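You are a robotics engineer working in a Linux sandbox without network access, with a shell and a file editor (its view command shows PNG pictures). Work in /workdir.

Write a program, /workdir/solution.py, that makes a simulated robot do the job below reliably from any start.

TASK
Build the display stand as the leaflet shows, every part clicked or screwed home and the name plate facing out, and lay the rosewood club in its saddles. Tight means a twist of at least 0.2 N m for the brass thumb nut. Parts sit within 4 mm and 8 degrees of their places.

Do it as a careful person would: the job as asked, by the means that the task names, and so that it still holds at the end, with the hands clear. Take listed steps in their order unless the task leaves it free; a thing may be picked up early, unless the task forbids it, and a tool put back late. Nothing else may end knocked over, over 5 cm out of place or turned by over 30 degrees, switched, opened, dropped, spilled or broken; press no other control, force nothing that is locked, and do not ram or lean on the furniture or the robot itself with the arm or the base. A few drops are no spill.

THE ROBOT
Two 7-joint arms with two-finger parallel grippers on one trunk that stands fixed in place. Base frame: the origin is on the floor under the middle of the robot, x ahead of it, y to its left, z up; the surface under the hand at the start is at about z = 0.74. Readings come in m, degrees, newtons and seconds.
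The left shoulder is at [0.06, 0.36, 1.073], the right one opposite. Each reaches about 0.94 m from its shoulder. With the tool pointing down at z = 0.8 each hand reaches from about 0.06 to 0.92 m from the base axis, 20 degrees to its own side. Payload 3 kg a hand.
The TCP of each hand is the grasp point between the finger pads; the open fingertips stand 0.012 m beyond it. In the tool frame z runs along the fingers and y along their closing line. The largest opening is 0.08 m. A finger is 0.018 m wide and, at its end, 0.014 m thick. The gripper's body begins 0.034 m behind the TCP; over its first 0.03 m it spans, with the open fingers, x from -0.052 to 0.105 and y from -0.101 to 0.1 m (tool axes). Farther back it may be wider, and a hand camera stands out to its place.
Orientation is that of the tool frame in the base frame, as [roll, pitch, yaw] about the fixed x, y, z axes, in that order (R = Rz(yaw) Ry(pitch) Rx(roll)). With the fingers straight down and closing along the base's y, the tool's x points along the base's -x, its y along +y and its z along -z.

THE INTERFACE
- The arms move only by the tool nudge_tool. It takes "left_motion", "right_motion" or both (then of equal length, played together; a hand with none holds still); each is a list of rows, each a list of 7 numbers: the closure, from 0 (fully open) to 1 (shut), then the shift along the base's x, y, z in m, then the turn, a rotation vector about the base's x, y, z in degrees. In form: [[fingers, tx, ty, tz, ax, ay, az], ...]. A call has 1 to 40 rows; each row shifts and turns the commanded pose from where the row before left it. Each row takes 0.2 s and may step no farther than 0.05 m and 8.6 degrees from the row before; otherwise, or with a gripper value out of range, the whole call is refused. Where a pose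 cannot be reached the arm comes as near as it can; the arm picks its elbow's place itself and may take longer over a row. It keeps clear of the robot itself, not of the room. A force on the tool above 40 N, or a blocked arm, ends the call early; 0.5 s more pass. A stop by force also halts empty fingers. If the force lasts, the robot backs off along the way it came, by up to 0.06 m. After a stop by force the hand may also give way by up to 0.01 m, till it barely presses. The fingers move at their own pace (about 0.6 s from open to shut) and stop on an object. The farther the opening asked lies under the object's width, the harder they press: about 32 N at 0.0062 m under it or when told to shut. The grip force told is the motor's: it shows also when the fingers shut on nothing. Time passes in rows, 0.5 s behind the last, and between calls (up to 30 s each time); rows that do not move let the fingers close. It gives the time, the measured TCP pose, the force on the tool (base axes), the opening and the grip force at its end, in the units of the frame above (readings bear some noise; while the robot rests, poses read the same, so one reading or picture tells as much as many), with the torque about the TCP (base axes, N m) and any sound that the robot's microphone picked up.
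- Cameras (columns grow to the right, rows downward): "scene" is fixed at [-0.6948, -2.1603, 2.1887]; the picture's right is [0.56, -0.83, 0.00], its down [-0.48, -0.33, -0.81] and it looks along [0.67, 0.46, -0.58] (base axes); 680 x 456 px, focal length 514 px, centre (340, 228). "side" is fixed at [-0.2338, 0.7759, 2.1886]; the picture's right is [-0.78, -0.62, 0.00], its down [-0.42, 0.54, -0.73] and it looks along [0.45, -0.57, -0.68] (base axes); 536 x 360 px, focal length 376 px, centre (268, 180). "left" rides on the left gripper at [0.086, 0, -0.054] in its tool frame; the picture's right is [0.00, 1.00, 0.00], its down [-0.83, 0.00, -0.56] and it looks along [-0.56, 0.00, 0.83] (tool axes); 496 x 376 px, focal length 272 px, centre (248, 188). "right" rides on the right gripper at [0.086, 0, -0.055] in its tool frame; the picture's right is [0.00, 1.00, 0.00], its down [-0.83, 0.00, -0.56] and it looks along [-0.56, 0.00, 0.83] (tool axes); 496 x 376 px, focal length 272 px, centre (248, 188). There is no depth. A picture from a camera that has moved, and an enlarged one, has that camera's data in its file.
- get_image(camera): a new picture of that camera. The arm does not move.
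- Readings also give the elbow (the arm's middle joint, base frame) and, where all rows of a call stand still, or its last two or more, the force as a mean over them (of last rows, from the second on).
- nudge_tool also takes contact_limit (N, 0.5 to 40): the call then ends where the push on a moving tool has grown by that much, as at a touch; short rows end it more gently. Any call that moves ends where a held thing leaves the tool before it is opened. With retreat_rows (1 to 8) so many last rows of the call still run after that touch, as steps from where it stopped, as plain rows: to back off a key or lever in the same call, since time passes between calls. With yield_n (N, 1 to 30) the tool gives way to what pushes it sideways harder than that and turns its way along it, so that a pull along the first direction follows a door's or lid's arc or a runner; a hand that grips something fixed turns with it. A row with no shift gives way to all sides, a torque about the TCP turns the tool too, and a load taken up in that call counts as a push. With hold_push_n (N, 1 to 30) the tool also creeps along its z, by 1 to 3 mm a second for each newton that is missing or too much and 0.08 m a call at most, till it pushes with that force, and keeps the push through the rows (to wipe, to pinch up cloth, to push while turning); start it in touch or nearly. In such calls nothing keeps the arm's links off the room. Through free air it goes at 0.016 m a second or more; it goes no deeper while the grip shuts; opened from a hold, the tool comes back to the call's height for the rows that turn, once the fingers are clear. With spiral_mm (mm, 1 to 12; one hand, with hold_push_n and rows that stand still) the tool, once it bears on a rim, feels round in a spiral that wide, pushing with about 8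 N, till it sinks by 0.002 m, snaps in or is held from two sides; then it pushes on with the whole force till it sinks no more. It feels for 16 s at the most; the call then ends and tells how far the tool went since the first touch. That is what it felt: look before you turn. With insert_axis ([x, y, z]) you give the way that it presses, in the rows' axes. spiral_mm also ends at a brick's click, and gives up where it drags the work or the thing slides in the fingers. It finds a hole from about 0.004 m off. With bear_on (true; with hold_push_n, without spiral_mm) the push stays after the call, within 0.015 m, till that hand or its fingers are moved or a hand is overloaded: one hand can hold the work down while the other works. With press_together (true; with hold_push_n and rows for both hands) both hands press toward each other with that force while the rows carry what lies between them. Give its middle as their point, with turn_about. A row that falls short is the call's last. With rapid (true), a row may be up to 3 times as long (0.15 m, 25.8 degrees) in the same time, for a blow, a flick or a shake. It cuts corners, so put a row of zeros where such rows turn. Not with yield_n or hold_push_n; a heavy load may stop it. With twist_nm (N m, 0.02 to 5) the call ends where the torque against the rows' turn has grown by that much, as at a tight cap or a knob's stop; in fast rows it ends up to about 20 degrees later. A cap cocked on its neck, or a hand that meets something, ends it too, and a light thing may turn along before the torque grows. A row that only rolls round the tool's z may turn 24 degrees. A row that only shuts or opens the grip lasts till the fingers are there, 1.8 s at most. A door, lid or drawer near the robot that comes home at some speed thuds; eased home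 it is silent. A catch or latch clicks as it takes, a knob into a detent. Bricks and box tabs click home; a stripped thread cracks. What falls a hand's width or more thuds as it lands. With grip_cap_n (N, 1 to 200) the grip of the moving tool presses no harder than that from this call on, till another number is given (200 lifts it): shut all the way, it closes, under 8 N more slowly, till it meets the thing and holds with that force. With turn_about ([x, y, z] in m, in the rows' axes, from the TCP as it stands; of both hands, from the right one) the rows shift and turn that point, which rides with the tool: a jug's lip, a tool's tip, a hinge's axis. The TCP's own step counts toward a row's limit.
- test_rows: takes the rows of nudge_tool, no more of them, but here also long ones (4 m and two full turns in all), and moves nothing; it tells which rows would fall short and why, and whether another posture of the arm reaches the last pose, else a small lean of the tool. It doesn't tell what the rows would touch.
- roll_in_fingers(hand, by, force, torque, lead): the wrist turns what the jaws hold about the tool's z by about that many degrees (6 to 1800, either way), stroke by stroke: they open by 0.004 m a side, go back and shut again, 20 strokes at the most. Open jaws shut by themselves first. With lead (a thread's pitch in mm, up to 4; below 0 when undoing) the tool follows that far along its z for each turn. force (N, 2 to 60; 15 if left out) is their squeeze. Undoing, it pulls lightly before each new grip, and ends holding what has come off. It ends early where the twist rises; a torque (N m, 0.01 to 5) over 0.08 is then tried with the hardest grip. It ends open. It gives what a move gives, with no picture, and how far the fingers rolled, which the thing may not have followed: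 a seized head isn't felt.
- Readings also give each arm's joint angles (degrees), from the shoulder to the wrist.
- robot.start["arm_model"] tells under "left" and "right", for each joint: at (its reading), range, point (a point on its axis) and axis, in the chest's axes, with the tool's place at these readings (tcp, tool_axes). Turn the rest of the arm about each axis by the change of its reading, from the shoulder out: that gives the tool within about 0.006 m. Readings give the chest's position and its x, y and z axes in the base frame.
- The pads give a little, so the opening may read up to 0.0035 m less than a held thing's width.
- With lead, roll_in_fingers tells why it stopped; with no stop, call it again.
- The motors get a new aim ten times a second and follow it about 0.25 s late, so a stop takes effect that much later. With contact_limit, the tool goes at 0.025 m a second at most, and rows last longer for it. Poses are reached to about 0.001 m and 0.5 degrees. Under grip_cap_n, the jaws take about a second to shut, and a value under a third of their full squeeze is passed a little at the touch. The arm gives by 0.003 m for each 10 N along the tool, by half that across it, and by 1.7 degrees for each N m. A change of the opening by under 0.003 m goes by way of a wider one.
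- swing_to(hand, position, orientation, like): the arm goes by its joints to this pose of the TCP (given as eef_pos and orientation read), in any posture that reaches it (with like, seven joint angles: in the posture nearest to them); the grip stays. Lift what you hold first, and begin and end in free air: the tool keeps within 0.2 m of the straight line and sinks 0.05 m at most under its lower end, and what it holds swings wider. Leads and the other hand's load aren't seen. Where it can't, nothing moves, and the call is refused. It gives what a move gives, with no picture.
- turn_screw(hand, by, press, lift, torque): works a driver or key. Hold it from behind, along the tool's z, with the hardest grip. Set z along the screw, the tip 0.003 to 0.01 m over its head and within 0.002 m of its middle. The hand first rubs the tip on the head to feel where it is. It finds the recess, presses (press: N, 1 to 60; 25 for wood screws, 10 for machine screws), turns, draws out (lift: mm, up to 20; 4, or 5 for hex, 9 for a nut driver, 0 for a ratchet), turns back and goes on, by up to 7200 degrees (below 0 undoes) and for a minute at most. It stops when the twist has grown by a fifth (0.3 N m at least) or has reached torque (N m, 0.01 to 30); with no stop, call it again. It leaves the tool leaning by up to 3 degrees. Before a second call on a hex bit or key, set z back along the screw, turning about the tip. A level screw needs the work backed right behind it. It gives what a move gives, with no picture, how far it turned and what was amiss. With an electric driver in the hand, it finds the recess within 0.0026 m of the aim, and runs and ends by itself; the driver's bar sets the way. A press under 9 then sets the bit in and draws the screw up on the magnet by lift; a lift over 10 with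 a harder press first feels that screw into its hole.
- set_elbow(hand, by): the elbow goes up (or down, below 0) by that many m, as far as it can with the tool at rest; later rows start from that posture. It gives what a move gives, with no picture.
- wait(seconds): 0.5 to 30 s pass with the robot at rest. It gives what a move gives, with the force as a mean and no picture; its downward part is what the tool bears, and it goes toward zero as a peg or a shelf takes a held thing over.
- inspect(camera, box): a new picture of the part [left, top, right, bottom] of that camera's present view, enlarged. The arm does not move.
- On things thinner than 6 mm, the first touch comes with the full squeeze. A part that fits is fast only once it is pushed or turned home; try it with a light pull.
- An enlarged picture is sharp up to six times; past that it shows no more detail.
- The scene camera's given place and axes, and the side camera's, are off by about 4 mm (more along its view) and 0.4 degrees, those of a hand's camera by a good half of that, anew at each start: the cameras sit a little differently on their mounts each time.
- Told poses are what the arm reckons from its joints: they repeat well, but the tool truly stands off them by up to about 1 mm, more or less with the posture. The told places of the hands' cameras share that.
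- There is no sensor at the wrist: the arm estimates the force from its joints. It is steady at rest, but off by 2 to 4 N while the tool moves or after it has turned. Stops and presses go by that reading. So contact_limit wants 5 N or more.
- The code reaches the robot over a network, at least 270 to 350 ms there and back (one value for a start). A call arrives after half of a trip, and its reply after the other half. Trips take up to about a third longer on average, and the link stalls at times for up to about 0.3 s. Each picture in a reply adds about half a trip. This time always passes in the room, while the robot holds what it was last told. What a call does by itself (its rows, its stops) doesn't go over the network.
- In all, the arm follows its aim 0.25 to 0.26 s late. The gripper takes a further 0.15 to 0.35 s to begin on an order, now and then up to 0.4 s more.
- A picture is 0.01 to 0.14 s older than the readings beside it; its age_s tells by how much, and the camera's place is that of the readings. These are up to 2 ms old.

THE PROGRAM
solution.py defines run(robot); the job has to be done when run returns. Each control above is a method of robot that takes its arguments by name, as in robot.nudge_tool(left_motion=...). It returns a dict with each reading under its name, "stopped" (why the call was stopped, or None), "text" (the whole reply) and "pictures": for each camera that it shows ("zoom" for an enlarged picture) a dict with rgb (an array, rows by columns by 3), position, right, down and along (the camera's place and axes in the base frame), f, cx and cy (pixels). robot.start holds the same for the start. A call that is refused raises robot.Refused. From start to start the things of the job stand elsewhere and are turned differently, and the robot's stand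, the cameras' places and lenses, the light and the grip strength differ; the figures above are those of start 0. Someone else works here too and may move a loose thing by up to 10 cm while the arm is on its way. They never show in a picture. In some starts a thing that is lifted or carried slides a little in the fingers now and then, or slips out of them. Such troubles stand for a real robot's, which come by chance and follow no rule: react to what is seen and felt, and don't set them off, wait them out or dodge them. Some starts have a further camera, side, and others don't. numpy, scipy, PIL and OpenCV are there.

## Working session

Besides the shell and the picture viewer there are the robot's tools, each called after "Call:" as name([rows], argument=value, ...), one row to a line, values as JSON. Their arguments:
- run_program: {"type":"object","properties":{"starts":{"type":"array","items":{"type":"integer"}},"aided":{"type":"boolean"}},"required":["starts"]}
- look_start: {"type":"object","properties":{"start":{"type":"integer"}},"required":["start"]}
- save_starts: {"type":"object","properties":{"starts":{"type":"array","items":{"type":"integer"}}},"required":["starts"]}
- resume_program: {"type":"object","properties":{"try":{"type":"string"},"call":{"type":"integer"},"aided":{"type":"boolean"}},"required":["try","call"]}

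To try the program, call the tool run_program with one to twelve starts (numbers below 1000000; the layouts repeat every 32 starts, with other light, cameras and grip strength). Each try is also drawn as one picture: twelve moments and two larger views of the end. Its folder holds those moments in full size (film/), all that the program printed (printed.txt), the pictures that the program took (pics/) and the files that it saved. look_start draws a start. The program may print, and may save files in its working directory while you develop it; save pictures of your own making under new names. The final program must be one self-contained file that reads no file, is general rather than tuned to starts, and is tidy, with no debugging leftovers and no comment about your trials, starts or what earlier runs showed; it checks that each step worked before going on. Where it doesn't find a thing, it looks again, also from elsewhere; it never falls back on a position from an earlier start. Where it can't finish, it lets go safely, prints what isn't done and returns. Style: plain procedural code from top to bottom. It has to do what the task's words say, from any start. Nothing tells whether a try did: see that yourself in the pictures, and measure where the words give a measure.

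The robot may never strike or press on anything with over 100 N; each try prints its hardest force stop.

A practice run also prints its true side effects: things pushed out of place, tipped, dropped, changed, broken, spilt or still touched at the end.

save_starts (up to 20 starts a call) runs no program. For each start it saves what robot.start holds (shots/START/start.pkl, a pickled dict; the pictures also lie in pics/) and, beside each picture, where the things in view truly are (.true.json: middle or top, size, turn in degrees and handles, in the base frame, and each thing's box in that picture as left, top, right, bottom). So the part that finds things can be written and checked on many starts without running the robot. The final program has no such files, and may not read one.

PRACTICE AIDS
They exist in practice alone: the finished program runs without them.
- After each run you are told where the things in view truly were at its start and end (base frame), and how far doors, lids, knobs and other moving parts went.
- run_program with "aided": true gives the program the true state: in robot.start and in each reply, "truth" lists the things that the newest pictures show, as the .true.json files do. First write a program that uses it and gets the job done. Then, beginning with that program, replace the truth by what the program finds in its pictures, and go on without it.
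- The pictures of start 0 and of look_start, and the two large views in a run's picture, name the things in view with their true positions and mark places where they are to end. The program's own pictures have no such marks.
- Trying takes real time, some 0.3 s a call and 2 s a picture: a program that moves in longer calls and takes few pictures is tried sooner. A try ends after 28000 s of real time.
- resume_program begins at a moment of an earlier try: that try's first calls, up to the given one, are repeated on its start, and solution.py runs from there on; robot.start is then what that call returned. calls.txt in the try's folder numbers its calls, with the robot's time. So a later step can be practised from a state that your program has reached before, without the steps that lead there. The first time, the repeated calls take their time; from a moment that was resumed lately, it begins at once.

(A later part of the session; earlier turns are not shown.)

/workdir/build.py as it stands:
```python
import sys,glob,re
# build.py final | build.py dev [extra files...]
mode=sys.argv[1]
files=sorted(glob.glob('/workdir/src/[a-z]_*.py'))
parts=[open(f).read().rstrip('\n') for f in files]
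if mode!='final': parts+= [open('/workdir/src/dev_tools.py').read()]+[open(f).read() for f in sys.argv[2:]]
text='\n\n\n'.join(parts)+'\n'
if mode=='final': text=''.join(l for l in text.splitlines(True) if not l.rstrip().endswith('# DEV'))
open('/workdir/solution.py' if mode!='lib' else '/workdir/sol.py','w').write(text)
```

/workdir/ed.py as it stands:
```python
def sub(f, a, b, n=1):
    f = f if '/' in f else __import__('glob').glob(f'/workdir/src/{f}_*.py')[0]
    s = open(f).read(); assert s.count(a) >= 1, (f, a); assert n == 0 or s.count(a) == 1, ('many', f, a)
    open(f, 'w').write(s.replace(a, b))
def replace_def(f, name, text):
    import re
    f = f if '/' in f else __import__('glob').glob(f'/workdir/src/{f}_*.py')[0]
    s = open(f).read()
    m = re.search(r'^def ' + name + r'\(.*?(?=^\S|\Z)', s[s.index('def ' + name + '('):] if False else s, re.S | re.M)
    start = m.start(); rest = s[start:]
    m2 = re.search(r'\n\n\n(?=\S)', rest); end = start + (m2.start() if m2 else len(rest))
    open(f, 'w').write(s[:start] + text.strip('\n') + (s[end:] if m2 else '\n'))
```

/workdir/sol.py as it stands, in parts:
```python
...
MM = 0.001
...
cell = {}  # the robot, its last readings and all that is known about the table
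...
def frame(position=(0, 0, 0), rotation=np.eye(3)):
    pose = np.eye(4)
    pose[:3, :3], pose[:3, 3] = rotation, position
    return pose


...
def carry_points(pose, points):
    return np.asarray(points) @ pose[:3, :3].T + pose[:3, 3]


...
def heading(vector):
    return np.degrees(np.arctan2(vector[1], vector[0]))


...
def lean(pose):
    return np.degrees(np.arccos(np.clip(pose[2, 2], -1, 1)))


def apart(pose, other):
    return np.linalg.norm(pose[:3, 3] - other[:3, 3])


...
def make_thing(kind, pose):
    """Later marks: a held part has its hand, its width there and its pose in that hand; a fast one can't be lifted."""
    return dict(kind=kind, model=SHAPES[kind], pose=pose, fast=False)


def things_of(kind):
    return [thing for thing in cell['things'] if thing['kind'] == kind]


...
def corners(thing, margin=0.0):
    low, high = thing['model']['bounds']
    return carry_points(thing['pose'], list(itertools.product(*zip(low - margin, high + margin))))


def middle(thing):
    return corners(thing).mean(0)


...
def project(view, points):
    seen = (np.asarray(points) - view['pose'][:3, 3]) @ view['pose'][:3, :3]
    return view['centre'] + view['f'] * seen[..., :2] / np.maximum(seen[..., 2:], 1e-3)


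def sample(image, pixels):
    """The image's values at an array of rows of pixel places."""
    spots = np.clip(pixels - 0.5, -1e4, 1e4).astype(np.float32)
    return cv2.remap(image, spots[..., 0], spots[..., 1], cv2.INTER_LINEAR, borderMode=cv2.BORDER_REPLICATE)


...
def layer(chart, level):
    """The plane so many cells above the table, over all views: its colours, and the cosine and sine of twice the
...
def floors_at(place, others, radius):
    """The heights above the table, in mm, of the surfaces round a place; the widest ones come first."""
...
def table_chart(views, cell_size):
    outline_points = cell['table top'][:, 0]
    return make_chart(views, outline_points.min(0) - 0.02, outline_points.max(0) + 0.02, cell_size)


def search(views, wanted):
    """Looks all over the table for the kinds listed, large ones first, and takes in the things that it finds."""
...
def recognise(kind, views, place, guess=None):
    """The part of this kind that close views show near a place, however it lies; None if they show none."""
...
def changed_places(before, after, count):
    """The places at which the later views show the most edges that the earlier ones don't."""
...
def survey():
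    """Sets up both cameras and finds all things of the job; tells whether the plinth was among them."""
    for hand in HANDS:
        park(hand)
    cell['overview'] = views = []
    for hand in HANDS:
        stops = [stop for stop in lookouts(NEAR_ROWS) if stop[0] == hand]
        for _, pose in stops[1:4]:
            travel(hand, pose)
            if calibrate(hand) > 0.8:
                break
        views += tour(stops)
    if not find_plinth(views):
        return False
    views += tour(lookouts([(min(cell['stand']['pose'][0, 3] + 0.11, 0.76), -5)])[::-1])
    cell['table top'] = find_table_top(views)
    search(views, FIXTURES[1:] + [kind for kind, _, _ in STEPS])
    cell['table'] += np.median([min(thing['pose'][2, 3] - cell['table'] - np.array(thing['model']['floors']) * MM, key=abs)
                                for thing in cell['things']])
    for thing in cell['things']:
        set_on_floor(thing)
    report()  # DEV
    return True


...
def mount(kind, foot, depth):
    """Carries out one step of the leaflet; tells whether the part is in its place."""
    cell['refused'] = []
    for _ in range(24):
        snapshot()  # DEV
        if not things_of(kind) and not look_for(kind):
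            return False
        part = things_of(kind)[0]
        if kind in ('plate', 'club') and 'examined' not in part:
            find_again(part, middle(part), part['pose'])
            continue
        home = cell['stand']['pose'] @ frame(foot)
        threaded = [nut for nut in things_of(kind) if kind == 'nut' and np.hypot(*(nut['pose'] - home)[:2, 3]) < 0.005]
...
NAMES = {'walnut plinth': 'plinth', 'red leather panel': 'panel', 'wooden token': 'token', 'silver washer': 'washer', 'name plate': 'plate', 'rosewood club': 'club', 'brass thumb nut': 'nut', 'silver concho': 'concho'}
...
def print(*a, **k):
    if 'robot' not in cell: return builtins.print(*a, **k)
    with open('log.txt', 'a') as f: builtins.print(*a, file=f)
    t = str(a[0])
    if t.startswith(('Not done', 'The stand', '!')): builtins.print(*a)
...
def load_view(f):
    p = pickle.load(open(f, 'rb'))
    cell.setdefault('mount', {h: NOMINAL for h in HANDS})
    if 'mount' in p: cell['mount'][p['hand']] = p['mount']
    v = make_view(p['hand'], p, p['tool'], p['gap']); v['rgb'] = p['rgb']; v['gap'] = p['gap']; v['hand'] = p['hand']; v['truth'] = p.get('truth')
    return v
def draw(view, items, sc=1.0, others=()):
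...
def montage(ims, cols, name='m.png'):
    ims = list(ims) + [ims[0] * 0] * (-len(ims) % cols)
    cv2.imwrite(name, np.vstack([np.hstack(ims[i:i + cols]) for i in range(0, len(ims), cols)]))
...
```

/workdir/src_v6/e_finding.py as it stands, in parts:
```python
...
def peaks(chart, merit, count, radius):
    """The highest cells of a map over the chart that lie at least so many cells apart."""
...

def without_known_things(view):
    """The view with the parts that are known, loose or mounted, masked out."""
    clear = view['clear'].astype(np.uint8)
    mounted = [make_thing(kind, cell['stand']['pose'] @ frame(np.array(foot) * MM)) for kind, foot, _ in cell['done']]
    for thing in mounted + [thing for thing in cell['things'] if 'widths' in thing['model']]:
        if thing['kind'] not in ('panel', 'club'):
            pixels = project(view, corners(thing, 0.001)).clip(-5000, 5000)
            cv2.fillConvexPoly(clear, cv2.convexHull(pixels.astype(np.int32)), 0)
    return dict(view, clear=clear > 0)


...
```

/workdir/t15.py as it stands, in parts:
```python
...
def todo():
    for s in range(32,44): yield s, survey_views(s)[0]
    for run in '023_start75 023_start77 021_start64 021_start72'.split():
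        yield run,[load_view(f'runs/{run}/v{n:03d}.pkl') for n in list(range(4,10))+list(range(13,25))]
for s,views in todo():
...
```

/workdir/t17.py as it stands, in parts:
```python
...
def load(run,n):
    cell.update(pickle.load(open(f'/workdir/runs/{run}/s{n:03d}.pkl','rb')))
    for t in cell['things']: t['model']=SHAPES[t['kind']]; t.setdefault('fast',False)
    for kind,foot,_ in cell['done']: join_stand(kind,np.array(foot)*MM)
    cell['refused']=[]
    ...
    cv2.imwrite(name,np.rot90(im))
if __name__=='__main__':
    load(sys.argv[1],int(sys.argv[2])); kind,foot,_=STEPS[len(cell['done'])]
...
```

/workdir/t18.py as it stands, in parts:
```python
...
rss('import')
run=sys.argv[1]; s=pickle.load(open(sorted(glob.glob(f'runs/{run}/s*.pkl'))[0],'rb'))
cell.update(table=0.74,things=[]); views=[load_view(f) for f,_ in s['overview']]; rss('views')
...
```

```bash
cd /workdir && sed -n 143,156p runs/032_start134/log.txt | cut -c1-200; ls runs/032_start134 | tr '\n' ' ' | cut -c1-1500; echo; sed -n 137,150p runs/032_start132/log.txt | cut -c1-200; grep -n "recognise" runs/032_start134/log.txt | cut -c1-80 | head -50
```

```text
! TEST DROP concho [ 0.6607 -0.0217  0.81  ] 0.209
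! SLIPPED concho 402 [0.6743 0.0858 0.81  ] 0.0
        truth silver concho [0.66, -0.021, 0.777] yaw -134.0 tilt 0
      recognise concho v164 share 0.26 rating -8.79 moved [-0.  0. -0.] [-0.  0. -0.]
! examine concho [0.6746 0.0852] None
    again plinth [ 0.2641  0.7832 -0.6285] (0.6, 0.79)
    again leaflet [ 0.7047 -0.4415 -0.006 ] (0.82, 1.05)
    again brass tray [ 0.0713 -0.137  -0.747 ] (0.65, 0.73)
    again pillar tray [ 0.6182  0.0835 -0.7117] (0.66, 0.72)
    again club [ 0.0584  0.0657 -0.2007] (0.82, 1.03)
      recognise concho v185 share 0.12 rating -45.72 moved [0. 0. 0.] [ 0. -0. -0.]
! examine concho [ 0.614 -0.33 ] None
      recognise concho v188 share 0.28 rating -6.40 moved [-0.  0.  0.] [ 0. -0. -0.]
! examine concho [ 0.76  -0.068] None
calls.txt film film.png log.txt n025_look.pkl n026_look.pkl n027_held.pkl n029_held.pkl n029_stand.pkl n031_seated.pkl n032_look.pkl n033_look.pkl n036_recognise.pkl n057_recognise.pkl n060_recognise.pkl n063_recognise.pkl n066_recognise.pkl n069_recognise.pkl n072_recognise.pkl n075_recognise.pkl n078_recognise.pkl n081_recognise.pkl n084_recognise.pkl n087_recognise.pkl n120_recognise.pkl n123_recognise.pkl n126_recognise.pkl n129_recognise.pkl n132_recognise.pkl n135_recognise.pkl n138_recognise.pkl n141_recognise.pkl n142_look.pkl n143_look.pkl n144_held.pkl n144_stand.pkl n146_held.pkl n146_stand.pkl n147_stand.pkl n148_seated.pkl n149_look.pkl n150_look.pkl n153_recognise.pkl n154_look.pkl n155_look.pkl n156_held.pkl n156_stand.pkl n158_held.pkl n158_stand.pkl n159_stand.pkl n160_look.pkl n161_look.pkl n164_recognise.pkl n185_recognise.pkl n188_recognise.pkl n191_recognise.pkl n194_recognise.pkl n197_recognise.pkl n200_recognise.pkl n203_recognise.pkl n206_recognise.pkl n209_recognise.pkl n224_recognise.pkl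 n227_recognise.pkl n248_recognise.pkl n251_recognise.pkl n254_recognise.pkl n257_recognise.pkl n260_recognise.pkl n263_recognise.pkl n266_recognise.pkl n269_recognise.pkl n272_recognise.pkl n275_recognise.pkl n290_recognise.pkl pics printed.txt s053.pkl s077.pkl s233.pkl s346.pkl s366.pkl s388.pkl s549.pkl solution.py v001.pkl v002.pkl v003.pkl v004.pkl v005.pkl v006.pkl v007.pkl v008.pkl v009.pkl v010.pkl v011.pkl v012.pkl v013.pkl v014.pkl v015.pkl v016.pkl v017.pk

! TEST DROP concho [ 0.5979 -0.1914  0.8072] 0.198
! SLIPPED concho 353 [0.6152 0.1408 0.8105] 0.0
      recognise concho v137 share 0.17 rating -35.27 moved [0. 0. 0.] [0. 0. 0.]
! examine concho [0.6159 0.1407] None
        truth silver concho [0.537, -0.151, 0.752] yaw 85.0 tilt 43
    again plinth [ 1.5322 -0.19   -0.2686] (0.64, 0.81)
    again leaflet [0.0842 0.1134 0.3909] (0.84, 0.88)
    again brass tray [ 0.1706  0.0787 -1.4312] (0.67, 0.72)
    again pillar tray [-0.1357 -0.3141 -0.366 ] (0.66, 0.59)
    again club [ 0.1274  0.3651 -0.319 ] (0.82, 0.99)
      recognise concho v158 share 0.30 rating 0.27 moved [0. 0. 0.] [-0. -0.  0.]
! examine concho [0.646 0.128] None
      recognise concho v161 share 0.19 rating -23.33 moved [-0.  0.  0.] [0. 0. 0.]
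! examine concho [ 0.692 -0.054] None
45:      recognise token v36 share 0.14 rating -56.53 moved [ 0.  0. -0.] [ 0. -
52:      recognise token v57 share 0.28 rating -7.11 moved [ 0.  0. -0.] [ 0.  0
54:      recognise token v60 share 0.28 rating -7.22 moved [-0. -0.  0.] [-0.  0
56:      recognise token v63 share 0.14 rating -55.32 moved [-0.  0.  0.] [ 0. -
58:      recognise token v66 share 0.29 rating -4.44 moved [-0. -0.  0.] [ 0. -0
60:      recognise token v69 share 0.27 rating -17.83 moved [ 0.  0. -0.] [-0. -
62:      recognise token v72 share 0.23 rating -28.40 moved [ 0. -0.  0.] [-0.  
64:      recognise token v75 share 0.24 rating -24.94 moved [-0.  0. -0.] [ 0. -
66:      recognise token v78 share 0.19 rating -42.44 moved [ 0.  0. -0.] [-0. -
68:      recognise token v81 share 0.21 rating -42.81 moved [-0.  0.  0.] [-0.  
70:      recognise token v84 share 0.22 rating -32.91 moved [ 0.  0. -0.] [ 0. -
72:      recognise token v87 share 0.19 rating -44.99 moved [-0. -0.  0.] [-0.  
80:      recognise token v120 share 0.26 rating -14.12 moved [0. 0. 0.] [-0. -0.
82:      recognise token v123 share 0.29 rating -2.74 moved [-0. -0.  0.] [-0. -
84:      recognise token v126 share 0.13 rating -54.78 moved [-0. -0. -0.] [ 0. 
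86:      recognise token v129 share 0.29 rating -4.23 moved [-0.  0.  0.] [ 0.  
88:      recognise token v132 share 0.25 rating -27.40 moved [0. 0. 0.] [ 0. -0.
90:      recognise token v135 share 0.25 rating -16.29 moved [0. 0. 0.] [-0. -0.
92:      recognise token v138 share 0.26 rating -18.97 moved [0. 0. 0.] [ 0. -0.
94:      recognise token v141 share 0.75 rating 274.11 moved [0. 0. 0.] [ 0. -0.
120:      recognise concho v153 share 0.65 rating 107.57 moved [-0.  0.  0.] [ 0
146:      recognise concho v164 share 0.26 rating -8.79 moved [-0.  0. -0.] [-0.
153:      recognise concho v185 share 0.12 rating -45.72 moved [0. 0. 0.] [ 0. -
155:      recognise concho v188 share 0.28 rating -6.40 moved [-0.  0.  0.] [ 0.
157:      recognise concho v191 share 0.23 rating -23.64 moved [0. 0. 0.] [-0. -
159:      recognise concho v194 share 0.26 rating -14.58 moved [0. 0. 0.] [ 0. -
161:      recognise concho v197 share 0.21 rating -18.92 moved [ 0.  0. -0.] [-0
163:      recognise concho v200 share 0.24 rating -18.26 moved [0. 0. 0.] [ 0. -
165:      recognise concho v203 share 0.31 rating 3.23 moved [ 0. -0.  0.] [ 0. 
167:      recognise concho v206 share 0.28 rating -6.26 moved [ 0.  0. -0.] [ 0.
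169:      recognise concho v209 share 0.19 rating -27.51 moved [0. 0. 0.] [ 0. -
171:      recognise concho v224 share 0.16 rating -43.75 moved [0. 0. 0.] [-0. -
173:      recognise concho v227 share 0.18 rating -34.24 moved [0. 0. 0.] [ 0. -
181:      recognise concho v248 share 0.24 rating -20.31 moved [ 0.  0. -0.] [-0
183:      recognise concho v251 share 0.14 rating -41.61 moved [-0.  0.  0.] [0.
185:      recognise concho v254 share 0.24 rating -18.46 moved [0. 0. 0.] [ 0. -
187:      recognise concho v257 share 0.26 rating -15.53 moved [0. 0. 0.] [-0. -
189:      recognise concho v260 share 0.24 rating -19.35 moved [0. 0. 0.] [-0.  
191:      recognise concho v263 share 0.30 rating 0.10 moved [-0.  0.  0.] [ 0. 
193:      recognise concho v266 share 0.33 rating 8.41 moved [ 0. -0.  0.] [-0. 
195:      recognise concho v269 share 0.35 rating 14.32 moved [0. 0. 0.] [-0.  0
197:      recognise concho v272 share 0.21 rating -34.04 moved [-0. -0.  0.] [-0
199:      recognise concho v275 share 0.28 rating -5.34 moved [0. 0. 0.] [ 0. -0
201:      recognise concho v290 share 0.20 rating -31.47 moved [ 0. -0. -0.] [-0
```

```bash
cd /workdir && cat t10.py; sed -n 162,166p runs/032_start132/log.txt | cut -c1-200; sed -n 192,195p runs/032_start132/log.txt | cut -c1-200
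```

```text
from sol import *
import sys
cell.update(table=0.74,things=[])
ims=[]
for a in sys.argv[2:]:
    n=pickle.load(open(f'runs/{sys.argv[1]}/n{a}.pkl','rb'))
    v=load_view(f'runs/{sys.argv[1]}/v{n["views"][-1]:03d}.pkl')
    th=dict(n['thing'],pose=n['pose'])
    im=draw(v,[th],1.0,n['others']); ims.append(cv2.resize(im,(496,376)))
    print(a,round(n['share'],2),len(visible_edges(th,v,n['others'])[0]))
montage(ims,min(len(ims),3))
! examine concho [ 0.566 -0.28 ] None
      recognise concho v182 share 0.31 rating 1.02 moved [ 0. -0.  0.] [ 0. -0.  0.]
! examine concho [ 0.5326 -0.1496] None
      recognise concho v185 share 0.24 rating -17.28 moved [-0.  0.  0.] [-0. -0. -0.]
! examine concho [ 0.7513 -0.2506] None
! examine concho [ 0.564 -0.28 ] None
      recognise concho v248 share 0.31 rating 1.86 moved [ 0. -0. -0.] [-0. -0.  0.]
! examine concho [ 0.5326 -0.1495] None
      recognise concho v251 share 0.20 rating -30.10 moved [ 0. -0.  0.] [-0. -0. -0.]
```

```bash
cd /workdir && cat > t20.py <<'E'
from t17 import *
# t20.py RUN SNAP kind x y view-numbers... : re-run recognise offline
run,snap,kind=sys.argv[1],int(sys.argv[2]),sys.argv[3]; load(run,snap)
place=np.array([float(sys.argv[4]),float(sys.argv[5]),0]); 
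views=[dict(load_view(f'runs/{run}/v{int(n):03d}.pkl'),n=999) for n in sys.argv[6:]]
cell['things']=[t for t in cell['things'] if t['kind']!=kind]
place[2]=cell['table']+floors_at(place,cell['things'],0)[0]*MM+0.01
t0=time.time(); part=recognise(kind,views,place); print('time',time.time()-t0, 'floors',floors_at(place,cell['things'],25)[:3])
fits=sorted(cell['fits'],key=lambda f:-f[0])
for m,s,p in fits[:6]: print(round(m),round(s,2),middle(p),round(lean(p['pose'])),round(heading(p['pose'][:3,0])))
print([(t['name'],t['centre'],t.get('tilt'),t.get('yaw')) for t in views[0]['truth'] or [] if NAMES.get(t['name'],t['name'])==kind])
montage([cv2.resize(draw(v,[fits[0][2]],1,cell['things']),(496,376)) for v in views],3)
E
python t20.py 032_start132 338 concho 0.5326 -0.1496 180 181 182
```

```text
      recognise concho v999 share 0.31 rating 1.32 moved [-0.  0. -0.] [0. 0. 0.]
time 3.6189026832580566 floors [ 0 41 38]
1 0.31 [ 0.5089 -0.1257  0.796 ] 165 46
1 0.31 [ 0.5202 -0.1251  0.798 ] 104 97
1 0.31 [ 0.5222 -0.1281  0.7972] 118 71
0 0 [ 0.5058 -0.1284  0.7537] 90 84
0 0 [ 0.5018 -0.1284  0.7546] 105 -96
0 0 [ 0.5038 -0.1384  0.7542] 75 -96
[('silver concho', [0.537, -0.151, 0.752], 43, 85.0)]
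```

View /workdir/m.png

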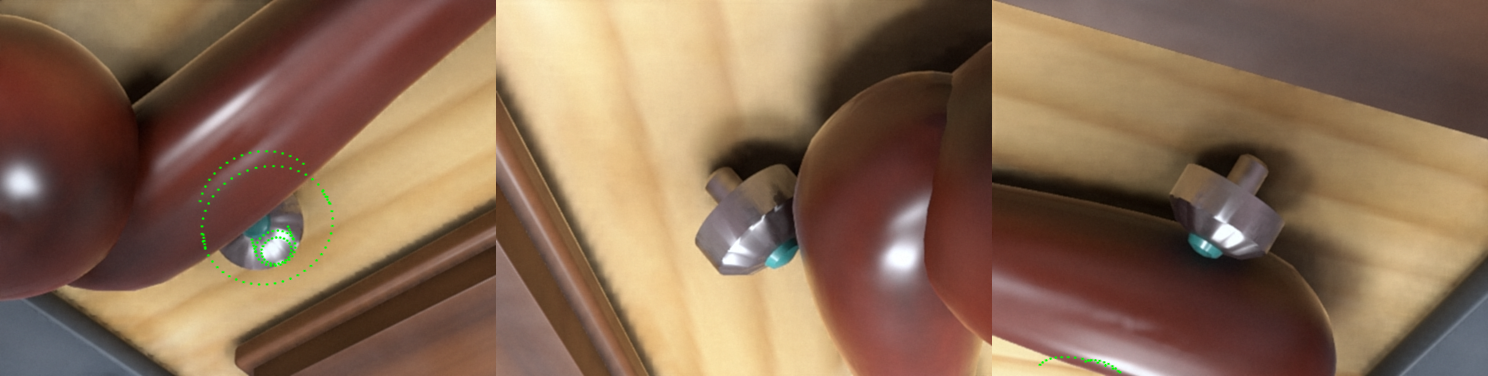

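```bash
cd /workdir && cat > t21.py <<'E'
from t17 import *
# t21.py RUN SNAP kind first last : change map
def setup(run,snap,kind,a,b):
    cell.clear(); load(run,snap)
    before=[load_view(f'runs/{run}/'+os.path.basename(f)) for f,_ in cell['overview']]
    after=[load_view(f'runs/{run}/v{n:03d}.pkl') for n in range(a,b+1)]
    truth={}
    for v in after:
        for t in v['truth'] or []:
            if NAMES.get(t['name'],t['name'])==kind: truth[tuple(t['centre'])]=t
    return before,after,truth
if __name__=='__main__':
    run,snap,kind,a,b=sys.argv[1],int(sys.argv[2]),sys.argv[3],int(sys.argv[4]),int(sys.argv[5])
    before,after,truth=setup(run,snap,kind,a,b)
    cell['things']=[t for t in cell['things'] if t['kind']!=kind]
    t0=time.time(); P=changed_places(before,after,16); print(time.time()-t0); print(truth.keys())
    for i,p in enumerate(P): print(i,p[:2],[round(np.linalg.norm(p[:2]-c[:2])*1e3) for c in truth])
    ch=table_chart(after,0.002); im=layer(ch,8)[...,:3].clip(0,255).astype(np.uint8)[...,::-1].copy()
    f=cv2.applyColorMap((cell['fresh']/cell['fresh'].max()*255).astype(np.uint8),cv2.COLORMAP_JET)
    for c in truth:
        u=tuple(int(x) for x in (np.array(c[:2])-ch['grid'][0,0])/0.002); cv2.circle(f,u,12,(255,255,255)); cv2.circle(im,u,12,(255,255,255))
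    cv2.imwrite('m.png',cv2.resize(np.vstack([np.rot90(im)[:,::-1],np.rot90(f)[:,::-1]]),None,fx=1.3,fy=1.3))
E
python t21.py 032_start134 388 concho 165 182
```

```text
2.8391098976135254
dict_keys([(0.685, -0.134, 0.768), (0.66, -0.021, 0.777)])
0 [ 0.614 -0.33 ] [208, 312]
1 [ 0.76  -0.068] [100, 110]
2 [ 0.746 -0.33 ] [205, 321]
3 [ 0.75  -0.136] [65, 146]
4 [0.706 0.078] [213, 109]
5 [0.752 0.08 ] [224, 137]
6 [ 0.716 -0.04 ] [99, 59]
7 [0.756 0.036] [184, 112]
8 [0.706 0.022] [157, 63]
9 [ 0.71  -0.084] [56, 80]
10 [ 0.77  -0.006] [154, 111]
11 [ 0.784 -0.106] [103, 150]
12 [ 0.706 -0.128] [22, 116]
13 [1.198 0.2  ] [612, 582]
14 [1.204 0.052] [551, 549]
15 [1.2   0.156] [591, 568]
```

View /workdir/m.png

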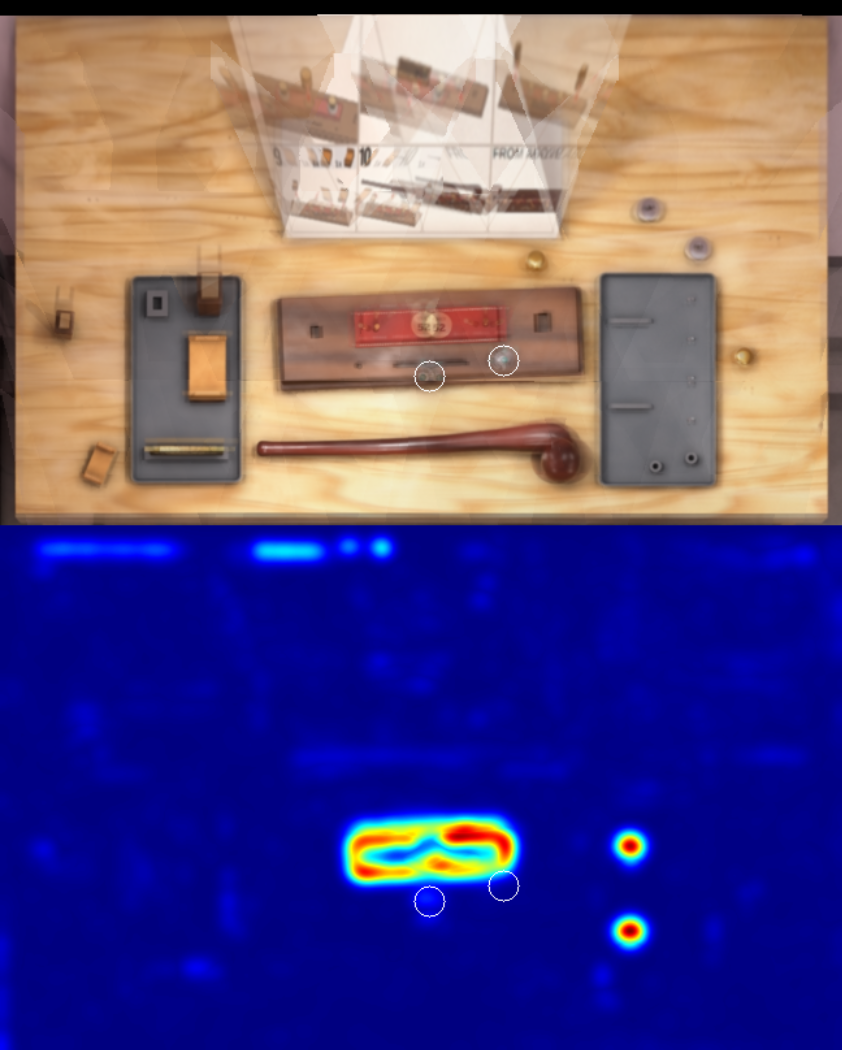

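```bash
cd /workdir && python - <<'E'
from ed import *
s=open('src/e_finding.py').read()
i=s.index('def without_known_things')
s=s[:i]+'''def come_or_gone():
    """The parts, loose or mounted, that are known to have come to their places or left them since the first survey."""
    mounted = [make_thing(kind, cell['stand']['pose'] @ frame(np.array(foot) * MM)) for kind, foot, _ in cell['done']]
    then, now = cell['at first'], mounted + cell['things']
    return [thing for things, others in ((then, now), (now, then)) for thing in things
            if 'widths' in thing['model'] and all(apart(thing['pose'], other['pose']) > 0.006 for other in others)]


def difference(old, new, known):
    """A view that shows where two views from the same stop differ; where the known things are, it counts for less."""
    pixels = np.dstack(np.indices(new['clear'].shape)[::-1]) + 0.5
    rays = np.dstack([(pixels - new['centre']) / new['f'], np.ones(new['clear'].shape)])
    before = sample(old['image'], project(old, carry_points(new['pose'], 0.3 * rays)))
    before, after = (np.log(image + 15) for image in (before, new['image']))
    before += np.median(after - before)
    excess = np.maximum(cv2.erode(before, np.ones((3, 3))) - after, after - cv2.dilate(before, np.ones((3, 3))))
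    weight = np.ones(new['clear'].shape, np.float32)
    for thing in known:
        hull = cv2.convexHull(project(new, corners(thing, 0.005)).clip(-5000, 5000).astype(np.int32))
        cv2.fillConvexPoly(weight, hull, 0.15)
    return dict(new, image=np.dstack([weight * np.clip(excess.max(2) - 0.03, 0, 0.15)] * 3))


def changed_places(views, count):
    """The places at which these views differ the most from those of the first survey."""
    pairs = [(old, new) for old in cell['overview'] for new in views if old['stop'] is new['stop']]
    chart = table_chart([difference(old, new, come_or_gone()) for old, new in pairs], 0.002)
    change = np.max([cv2.GaussianBlur(layer(chart, level)[..., 0], (0, 0), 5) for level in (2, 7, 12, 17, 22)], axis=0)
    cell['fresh'] = change  # DEV
    top = ((cell['table top'] - chart['grid'][0, 0]) / chart['size']).astype(np.int32)
    return [np.r_[chart['grid'][peak], cell['table']]
            for peak in peaks(chart, change * cv2.fillConvexPoly(0 * change, top, 1), count, 20)]
'''
open('src/e_finding.py','w').write(s)
E
python build.py lib
cat > t21.py <<'E'
from t17 import *
import glob
def setup(run,snap,kind,a,b):
    cell.clear(); first=sorted(glob.glob(f'runs/{run}/s*.pkl'))[0]; at=pickle.load(open(first,'rb'))['things']
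    load(run,snap); cell['at first']=at
    before=[dict(load_view(f'runs/{run}/'+os.path.basename(f)),stop=s) for f,s in cell['overview']]; cell['overview']=before
    after=[load_view(f'runs/{run}/v{n:03d}.pkl') for n in range(a,b+1)]
    for v in after:
        o=min(before,key=lambda o:apart(o['tool'],v['tool'])+(o['hand']!=v['hand'])); v['stop']=o['stop']; assert apart(o['tool'],v['tool'])<0.02,apart(o['tool'],v['tool'])
    truth={}
    for v in after:
        for t in v['truth'] or []:
            if NAMES.get(t['name'],t['name'])==kind: truth[tuple(t['centre'])]=t
    return before,after,truth
if __name__=='__main__':
    run,snap,kind,a,b=sys.argv[1],int(sys.argv[2]),sys.argv[3],int(sys.argv[4]),int(sys.argv[5])
    before,after,truth=setup(run,snap,kind,a,b)
    cell['things']=[t for t in cell['things'] if t['kind']!=kind]
    t0=time.time(); P=changed_places(after,16); print(time.time()-t0); print(truth.keys())
    print([(i,p[:2].round(3).tolist(),min(round(np.linalg.norm(p[:2]-c[:2])*1e3) for c in truth)) for i,p in enumerate(P[:8])])
    ch=table_chart(after,0.002); im=layer(ch,8)[...,:3].clip(0,255).astype(np.uint8)[...,::-1].copy()
    f=cv2.applyColorMap((cell['fresh']/cell['fresh'].max()*255).astype(np.uint8),cv2.COLORMAP_JET)
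    for c in truth:
        u=tuple(int(x) for x in (np.array(c[:2])-ch['grid'][0,0])/0.002); cv2.circle(f,u,12,(255,255,255)); cv2.circle(im,u,12,(255,255,255))
    cv2.imwrite(sys.argv[6] if len(sys.argv)>6 else 'm.png',np.vstack([np.rot90(im)[:,::-1],np.rot90(f)[:,::-1]]))
E
python t21.py 032_start134 388 concho 165 182 m2.png; python t21.py 032_start132 338 concho 138 155 m3.png;python -c "
import cv2,numpy as np
a,b=cv2.imread('m2.png'),cv2.imread('m3.png'); h=max(len(a),len(b)); cv2.imwrite('m.png',np.hstack([np.pad(x,((0,h-len(x)),(0,0),(0,0))) for x in (a,b)]))"
```

```text
2.3855597972869873
dict_keys([(0.685, -0.134, 0.768), (0.66, -0.021, 0.777)])
[(0, [0.656, -0.02], 4), (1, [1.082, -0.638], 642), (2, [0.708, 0.408], 432), (3, [1.122, -0.638], 667), (4, [1.042, -0.638], 618), (5, [0.73, 0.574], 599), (6, [0.672, 0.39], 411), (7, [0.704, 0.448], 471)]
2.410473108291626
dict_keys([(0.614, -0.079, 0.768), (0.537, -0.151, 0.752)])
[(0, [0.54, -0.152], 3), (1, [0.722, -0.318], 249), (2, [0.82, 0.666], 773), (3, [0.676, -0.318], 217), (4, [0.76, -0.282], 250), (5, [0.73, 0.394], 487), (6, [0.708, 0.092], 195), (7, [0.598, -0.314], 174)]
```

View /workdir/m.png

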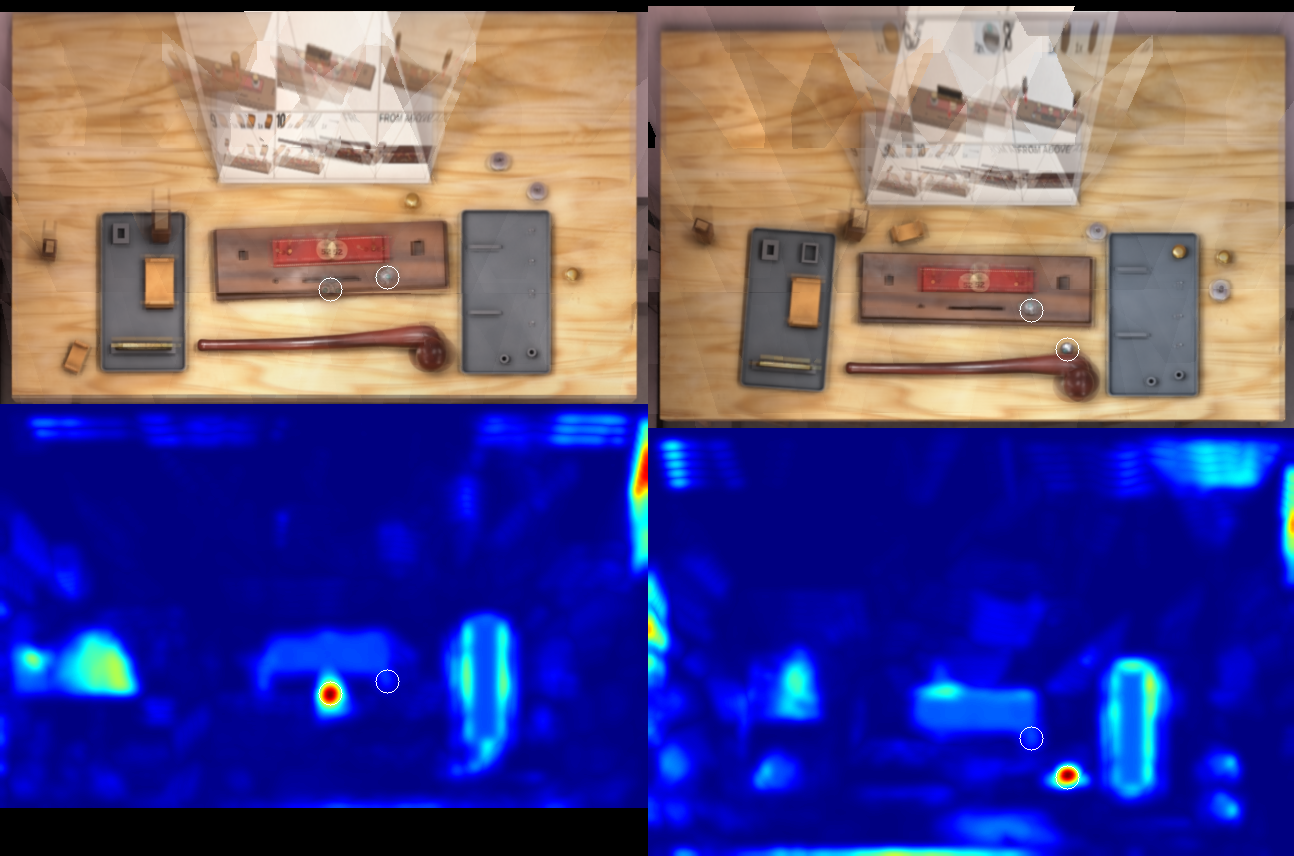

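```bash
cd /workdir && python - <<'E'
from ed import *
replace_def('e','changed_places','''def changed_places(views, count):
    """The places at which these views differ the most from those of the first survey; broad shadows count for less."""
    known, change = come_or_gone(), 0
    pairs = [(old, new) for old in cell['overview'] for new in views if old['stop'] is new['stop']]
    chart = table_chart([difference(old, new, known) for old, new in pairs], 0.002)
    for level in 2, 7, 12, 17, 22:
        fine, broad = (cv2.GaussianBlur(layer(chart, level)[..., 0], (0, 0), blur) for blur in (5, 15))
        change = np.maximum(change, fine - 0.8 * broad)
    top = cv2.fillConvexPoly(0 * change, ((cell['table top'] - chart['grid'][0, 0]) / 0.002).astype(np.int32), 1)
    change *= cv2.erode(top, np.ones((11, 11)))
    cell['fresh'] = change  # DEV
    return [np.r_[chart['grid'][peak], cell['table']] for peak in peaks(chart, change, count, 20)]
''')
E
python build.py lib
cat > t22.py <<'E'
from t21 import *
import re
for run in sorted(glob.glob('runs/03[0-2]_*')):
    L=open(run+'/log.txt').read().split('\n'); run=run[5:]; lastv=0; done=set()
    for i,l in enumerate(L):
        if l.startswith('STEP'): kind=l[5:l.index(' (')]
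        if l.startswith('   snapshot'): snap=int(l.split()[1])
        m=re.search(r' v(\d+) share',l)
        if m: lastv=int(m.group(1))
        if l.startswith('    again plinth') and (snap,kind) not in done and 'None' in ' '.join(L[i-4:i]):
            done.add((snap,kind))
            try: before,after,truth=setup(run,snap,kind,lastv+1,lastv+18)
            except Exception as e: print(run,snap,kind,'skip',repr(e)[:60]); continue
            if not truth: print(run,snap,kind,'no truth'); continue
            cell['things']=[t for t in cell['things'] if t['kind']!=kind or any(np.linalg.norm(middle(t)[:2]-c[:2])<0.005 for c in truth)]
            mounted=[carry_points(cell['stand']['pose'],np.array(f)*MM) for k,f,_ in cell['done'] if k==kind]+[middle(t) for t in things_of(kind)]
            lost=[c for c in truth if all(np.linalg.norm(m[:2]-c[:2])>0.005 for m in mounted)]
            P=changed_places(after,20); d=[min([np.linalg.norm(p[:2]-c[:2]) for c in lost],default=9) for p in P]
            print(run,snap,kind,lost,[truth[c].get('tilt') for c in lost],'rank',[(k,round(x*1e3)) for k,x in enumerate(d) if x<0.035][:2],flush=True)
E
python t22.py
```

```text
030_start104 677 club [] [] rank []
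030_start98 176 nut [(0.764, -0.223, 0.748)] [0] rank [(0, 4)]
030_start98 499 token [(0.503, 0.673, 0.751)] [0] rank []
031_start129 90 stout pillar [(0.714, -0.104, 0.801)] [0] rank [(0, 29), (1, 20)]
031_start129 189 large saddle [(0.597, -0.004, 0.763)] [26] rank [(2, 25)]Traceback (most recent call last):
  File "/workdir/t22.py", line 4, in <module>
    L=open(run+'/log.txt').read().split('\n'); run=run[5:]; lastv=0; done=set()
      ~~~~^^^^^^^^^^^^^^^^
FileNotFoundError: [Errno 2] No such file or directory: 'runs/031_start131/log.txt'
```

```bash
cd /workdir && sed -i "s|glob.glob('runs/03\[0-2\]_\*')):|os.path.dirname(f) for f in glob.glob('runs/03[12]_*/log.txt'))[1:]:|" t22.py && python t22.py; grep -n -A12 "snapshot 499" runs/030_start98/log.txt | cut -c1-170
```

```text
031_start136 147 large saddle [(0.61, 0.435, 0.763)] [7] rank [(2, 34), (3, 19)]
031_start139 74 small saddle [(0.598, 0.545, 0.756)] [0] rank [(0, 14), (1, 26)]
031_start139 166 plate [(0.518, 0.488, 0.764)] [0] rank [(0, 24), (7, 18)]
031_start144 73 small saddle [(0.604, 0.657, 0.752)] [0] rank [(0, 21)]
031_start144 165 plate [(0.527, 0.379, 0.768)] [8] rank [(2, 27)]
031_start147 72 small saddle [(0.768, 0.344, 0.763)] [24] rank [(0, 24), (1, 16)]
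031_start147 173 plate [(0.476, 0.136, 0.743)] [90] rank [(2, 8)]
031_start150 132 large saddle [(0.775, 0.048, 0.772)] [22] rank []
031_start153 74 small saddle [(0.713, 0.254, 0.758)] [30] rank [(0, 19), (1, 21)]
031_start153 163 plate [(0.63, 0.06, 0.76)] [0] rank [(2, 0)]
031_start158 90 slim pillar [(0.564, 0.419, 0.762)] [77] rank [(0, 17), (1, 24)]
031_start158 212 small saddle [(0.683, 0.473, 0.755)] [90] rank [(0, 21), (1, 20)]
032_start130 187 club [(0.467, 0.19, 0.76)] [146] rank []
032_start132 75 token [(0.636, 0.083, 0.78)] [22] rank [(0, 7)]
032_start132 169 concho [(0.644, -0.246, 0.757)] [0] rank [(0, 6)]
032_start132 273 concho [(0.622, -0.319, 0.756)] [42] rank [(0, 11)]
032_start132 338 concho [(0.537, -0.151, 0.752)] [43] rank [(0, 3)]
032_start132 510 concho skip AssertionError(np.float64(0.05970301499924436))
032_start134 77 token [(0.736, 0.135, 0.775)] [0] rank [(0, 2)]
032_start134 233 token skip AssertionError(np.float64(0.06100893377203047))
032_start134 388 concho [(0.66, -0.021, 0.777)] [0] rank [(0, 1)]
032_start134 549 concho [(0.66, -0.021, 0.777)] [0] rank [(0, 1)]
032_start137 53 slim pillar [(0.794, 0.205, 0.755)] [90] rank [(0, 22), (1, 25)]
032_start140 60 plate [(0.542, 0.319, 0.757)] [90] rank [(1, 19), (7, 24)]
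032_start140 218 concho [(0.556, -0.476, 0.752)] [42] rank [(0, 2)]
032_start140 307 concho [(0.702, -0.373, 0.756)] [42] rank [(0, 5)]
032_start143 53 slim pillar [(0.566, 0.548, 0.757)] [87] rank [(0, 13), (1, 29)]
032_start143 230 club [(0.451, 0.164, 0.774)] [0] rank []
032_start146 52 panel [(0.664, -0.08, 0.768)] [0] rank [(6, 27), (9, 18)]
032_start146 140 washer [(0.618, -0.076, 0.768)] [0] rank [(0, 3)]
032_start146 228 nut [(0.52, -0.405, 0.749)] [180] rank [(2, 14)]
032_start149 53 slim pillar [(0.875, 0.306, 0.755)] [90] rank [(0, 27), (1, 13)]
032_start149 272 club [(0.605, 0.154, 0.774)] [0] rank []
032_start155 75 token [(0.542, 0.248, 0.751)] [0] rank [(0, 8), (1, 32)]
032_start155 161 concho [(0.639, -0.271, 0.757)] [0] rank [(14, 6)]
032_start155 252 concho [(0.639, -0.271, 0.757)] [0] rank [(14, 5)]
032_start155 306 concho [(0.635, 0.158, 0.777)] [0] rank [(0, 4)]
187:   snapshot 499 
188-  plan left seat 0.0 [0.3823 0.0302 0.7397] [-91.   0.  -0.] [0.6048 0.137  0.763 ] [-51.  -0.   0.] 0
189-      look token v101 share 0.20 rating 0.20 moved [-1.   1.2  0. ] [  0.    0.  -59.8]
190-      recognise token v104 share 0.22 rating -47.95 moved [ 6.9 -9.2  5.5] [  12.5  -22.  -115.5]
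191-! examine token [0.3823 0.0302] None
192-    again plinth [ 0.863   0.6366 -0.1214] (0.68, 0.82)
193-    again leaflet [-0.4261  0.5386  0.0081] (0.87, 0.91)
194-    again brass tray [ 0.0426 -0.211  -0.8363] (0.65, 0.84)
195-    again pillar tray [-0.3208  0.0767 -1.7392] (0.68, 0.76)
196-    again club [-0.3279  0.0298  0.1826] (0.82, 1.07)
197-      recognise token v125 share 0.67 rating 237.28 moved [-0. -0.  0.] [ 0.  0. -0.]
198-! examine token [0.5024 0.673 ] (array([0.5021, 0.6732, 0.7398]), 0)
199-   snapshot 556 
```

```bash
cd /workdir && grep -n "token" runs/030_start98/log.txt | cut -c1-190 | head -30; sed -n 172,187p runs/030_start98/log.txt | cut -c1-200
```

```text
18:    token [382.3  30.2 739.7] -131.1 (0.48, 0.45)
186:STEP token (0, 12, 0) 1286.0 16:23:47
189:      look token v101 share 0.20 rating 0.20 moved [-1.   1.2  0. ] [  0.    0.  -59.8]
190:      recognise token v104 share 0.22 rating -47.95 moved [ 6.9 -9.2  5.5] [  12.5  -22.  -115.5]
191:! examine token [0.3823 0.0302] None
197:      recognise token v125 share 0.67 rating 237.28 moved [-0. -0.  0.] [ 0.  0. -0.]
198:! examine token [0.5024 0.673 ] (array([0.5021, 0.6732, 0.7398]), 0)
201:      look token v126 share 0.71 rating 0.71 moved [ 0.2 -0.  -0. ] [-0.  -0.  -1.1]
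202:      look token v127 share 0.68 rating 0.68 moved [-0.6 -0.4 -0.1] [-0.   0.   0.9]
204:      held token v128 share 0.76 rating 0.76 moved [ 0.4 -0.5  0.4] [-0.6 -0.1  0.2]
206:      held token v130 share 0.72 rating 0.72 moved [ 0.1  0.  -0. ] [ 0.1 -0.2  0.2]
212:        truth wooden token [0.605, 0.136, 0.775] yaw -92.0 tilt 0
214:      seated token v132 share 0.73 rating 0.73 moved [-0.  -0.2  1. ] [-0.3  0.1  0.1]
      stroke 45 sum 1787 0 -0.15
      stroke 45 sum 1832 0 0.02
      stroke 45 sum 1877 0 -0.17
      stroke 45 sum 1922 0 -0.05
      stroke 45 sum 1967 1 -0.11
      stroke 45 sum 2012 2 0.12
      stroke 45 sum 2057 3 0.03
      stroke 45 sum 2102 4 0.26
      stroke 45 sum 2147 5 0.34
      stroke 45 sum 2192 4 0.14
      stroke 45 sum 2237 5 0.31
      stroke 45 sum 2282 6 0.31
      screwed nut v99 share 0.77 rating 0.77 moved [-0.4 -0.   0.7] [0. 0. 0.]
      stand plinth v100 share 0.82 rating 0.82 moved [ 0.1  0.4 -0.6] [0.1 0.3 0.1]
STEP token (0, 12, 0) 1286.0 16:23:47
   snapshot 499 
```

```bash
cd /workdir && for r in 130 137 152; do echo == $r; sed -n '/STEP club/,$p' runs/032_start$r/log.txt | grep -v again | cut -c1-200 | head -24; done
```

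```text
== 130
STEP club (-23.5, 8.5, 68) 327.1 18:14:05
   snapshot 155 
      recognise club v62 share 0.56 rating 164.20 moved [-21.6  -3.2   4. ] [0.1 1.2 0.9]
! examine club [0.4589 0.1217] (array([0.4559, 0.1437, 0.744 ]), 1)
   snapshot 167 
  plan left seat 0.0 [0.4559 0.1437 0.744 ] [-89.  -1.   0.] [0.6018 0.1616 0.8322] [-91.   0.  -0.] 0
      look club v63 share 0.46 rating 0.46 moved [-0.2  0.1  0.2] [-0.  -0.2 -0. ]
      look club v64 share 0.41 rating 0.41 moved [-0.3  0.2 -0.1] [ 0.   0.1 -0.1]
      recognise club v73 share 0.55 rating 153.44 moved [ 1.1  3.1 -5.7] [ 0.7 -1.1 -0.9]
! examine club [0.4556 0.1429] (array([0.4591, 0.1429, 0.7385]), 1)
   snapshot 187 
  plan left seat 0.0 [0.4591 0.1429 0.7385] [-90.   0.   1.] [0.6018 0.1616 0.8322] [-91.   0.  -0.] 0
      look club v74 share 0.73 rating 0.73 moved [-0.3 -0.6  0.2] [ 0.  -0.4 -0.1]
      look club v75 share 0.70 rating 0.70 moved [ 0.2 -0.3  0.2] [-0.   0.1 -0. ]
    carry 15 heights [111, 151, 159, 163]
    #200 459.9 17:16 nudge l  [569.2  69.9 903.8] F [-0.3 -0.6 -2.6] gap 39.0 | heard: thud
! TEST DROP club [0.5692 0.0699 0.9037] 0.217
! SLIPPED club 202 [0.6205 0.0769 0.9027] 0.0
        truth rosewood club [0.467, 0.19, 0.76] yaw -106.0 tilt 146
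      recognise club v78 share 0.39 rating 28.50 moved [ 0. -0. -0.] [0. 0. 0.]
! examine club [0.6018 0.1613] None
      recognise club v99 share 0.68 rating 143.32 moved [ 0.  0. -0.] [-0.  0.  0.]
! examine club [0.392 0.084] (array([0.452 , 0.1993, 0.7892]), 145)
   snapshot 254 
== 137
STEP club (-23.5, 8.5, 68) 670.5 18:19:33
   snapshot 278 
      recognise club v97 share 0.72 rating 246.01 moved [ 0.1 -0.3 -0.4] [-0.7 -0.  -0.1]
! examine club [ 0.5004 -0.0174] (array([ 0.5003, -0.0171,  0.7399]), 1)
   snapshot 292 
  plan left seat 0.11 [ 0.5003 -0.0171  0.7399] [-90.  10.  -1.] [0.67   0.0331 0.8321] [-95.  10.  -0.] 0
      look club v98 share 0.73 rating 0.73 moved [ 0.4 -0.   0. ] [-0.   0.1 -0. ]
      look club v99 share 0.78 rating 0.78 moved [-0.3  0.2  0.2] [0.1 0.5 0. ]
    carry 21 heights [77, 92, 132, 158, 161, 161]
! TEST DROP club [ 0.6626 -0.0456  0.9016] 0.263
! SLIPPED club 306 [ 0.6824 -0.0524  0.9018] 0.0
        truth rosewood club [0.665, 0.044, 0.869] yaw -96.0 tilt 10
      recognise club v102 share 0.55 rating 66.23 moved [0. 0. 0.] [-0.  0.  0.]
! examine club [0.6692 0.0322] (array([0.6833, 0.153 , 0.8168]), 100)
   snapshot 312 
! FAILED club
Not done: club
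! JUDGE ['club off [-11.3  -5.2   3.9] tilt 10 spin -1.0']
== 152
STEP club (-23.5, 8.5, 68) 419.4 18:15:13
   snapshot 189 
      recognise club v68 share 0.65 rating 226.61 moved [-21.8  -0.8  -1.1] [ 1.8 -0.2 -0. ]
! examine club [ 0.5577 -0.0322] (array([ 0.5572, -0.01  ,  0.739 ]), 2)
   snapshot 201 
  plan right seat 0.11 [ 0.5572 -0.01    0.739 ] [ 90. -10.  -2.] [0.7327 0.0284 0.8317] [ 92. -10.   0.] 0
      look club v69 share 0.78 rating 0.78 moved [ 0.8  0.4 -0.6] [-0.1  0.1 -0.1]
      look club v70 share 0.82 rating 0.82 moved [-0.1  0.6 -0.4] [-0.1  0.1 -0.1]
    carry 19 heights [71, 111, 151, 163, 162]
! TEST DROP club [ 0.6955 -0.069   0.9038] 0.244
! SLIPPED club 214 [ 0.7554 -0.0559  0.9   ] 0.0
        truth rosewood club [0.612, 0.05, 0.78] yaw -92.0 tilt 2
      recognise club v73 share 0.51 rating 84.45 moved [-0.  0.  0.] [-0.  0. -0.]
! examine club [0.7325 0.0279] (array([0.6155, 0.0175, 0.8003]), 85)
   snapshot 222 
! FAILED club
Not done: club
! JUDGE ['club off [ -25.9 -120.6  -85.1] tilt 2 spin -4.0']
```

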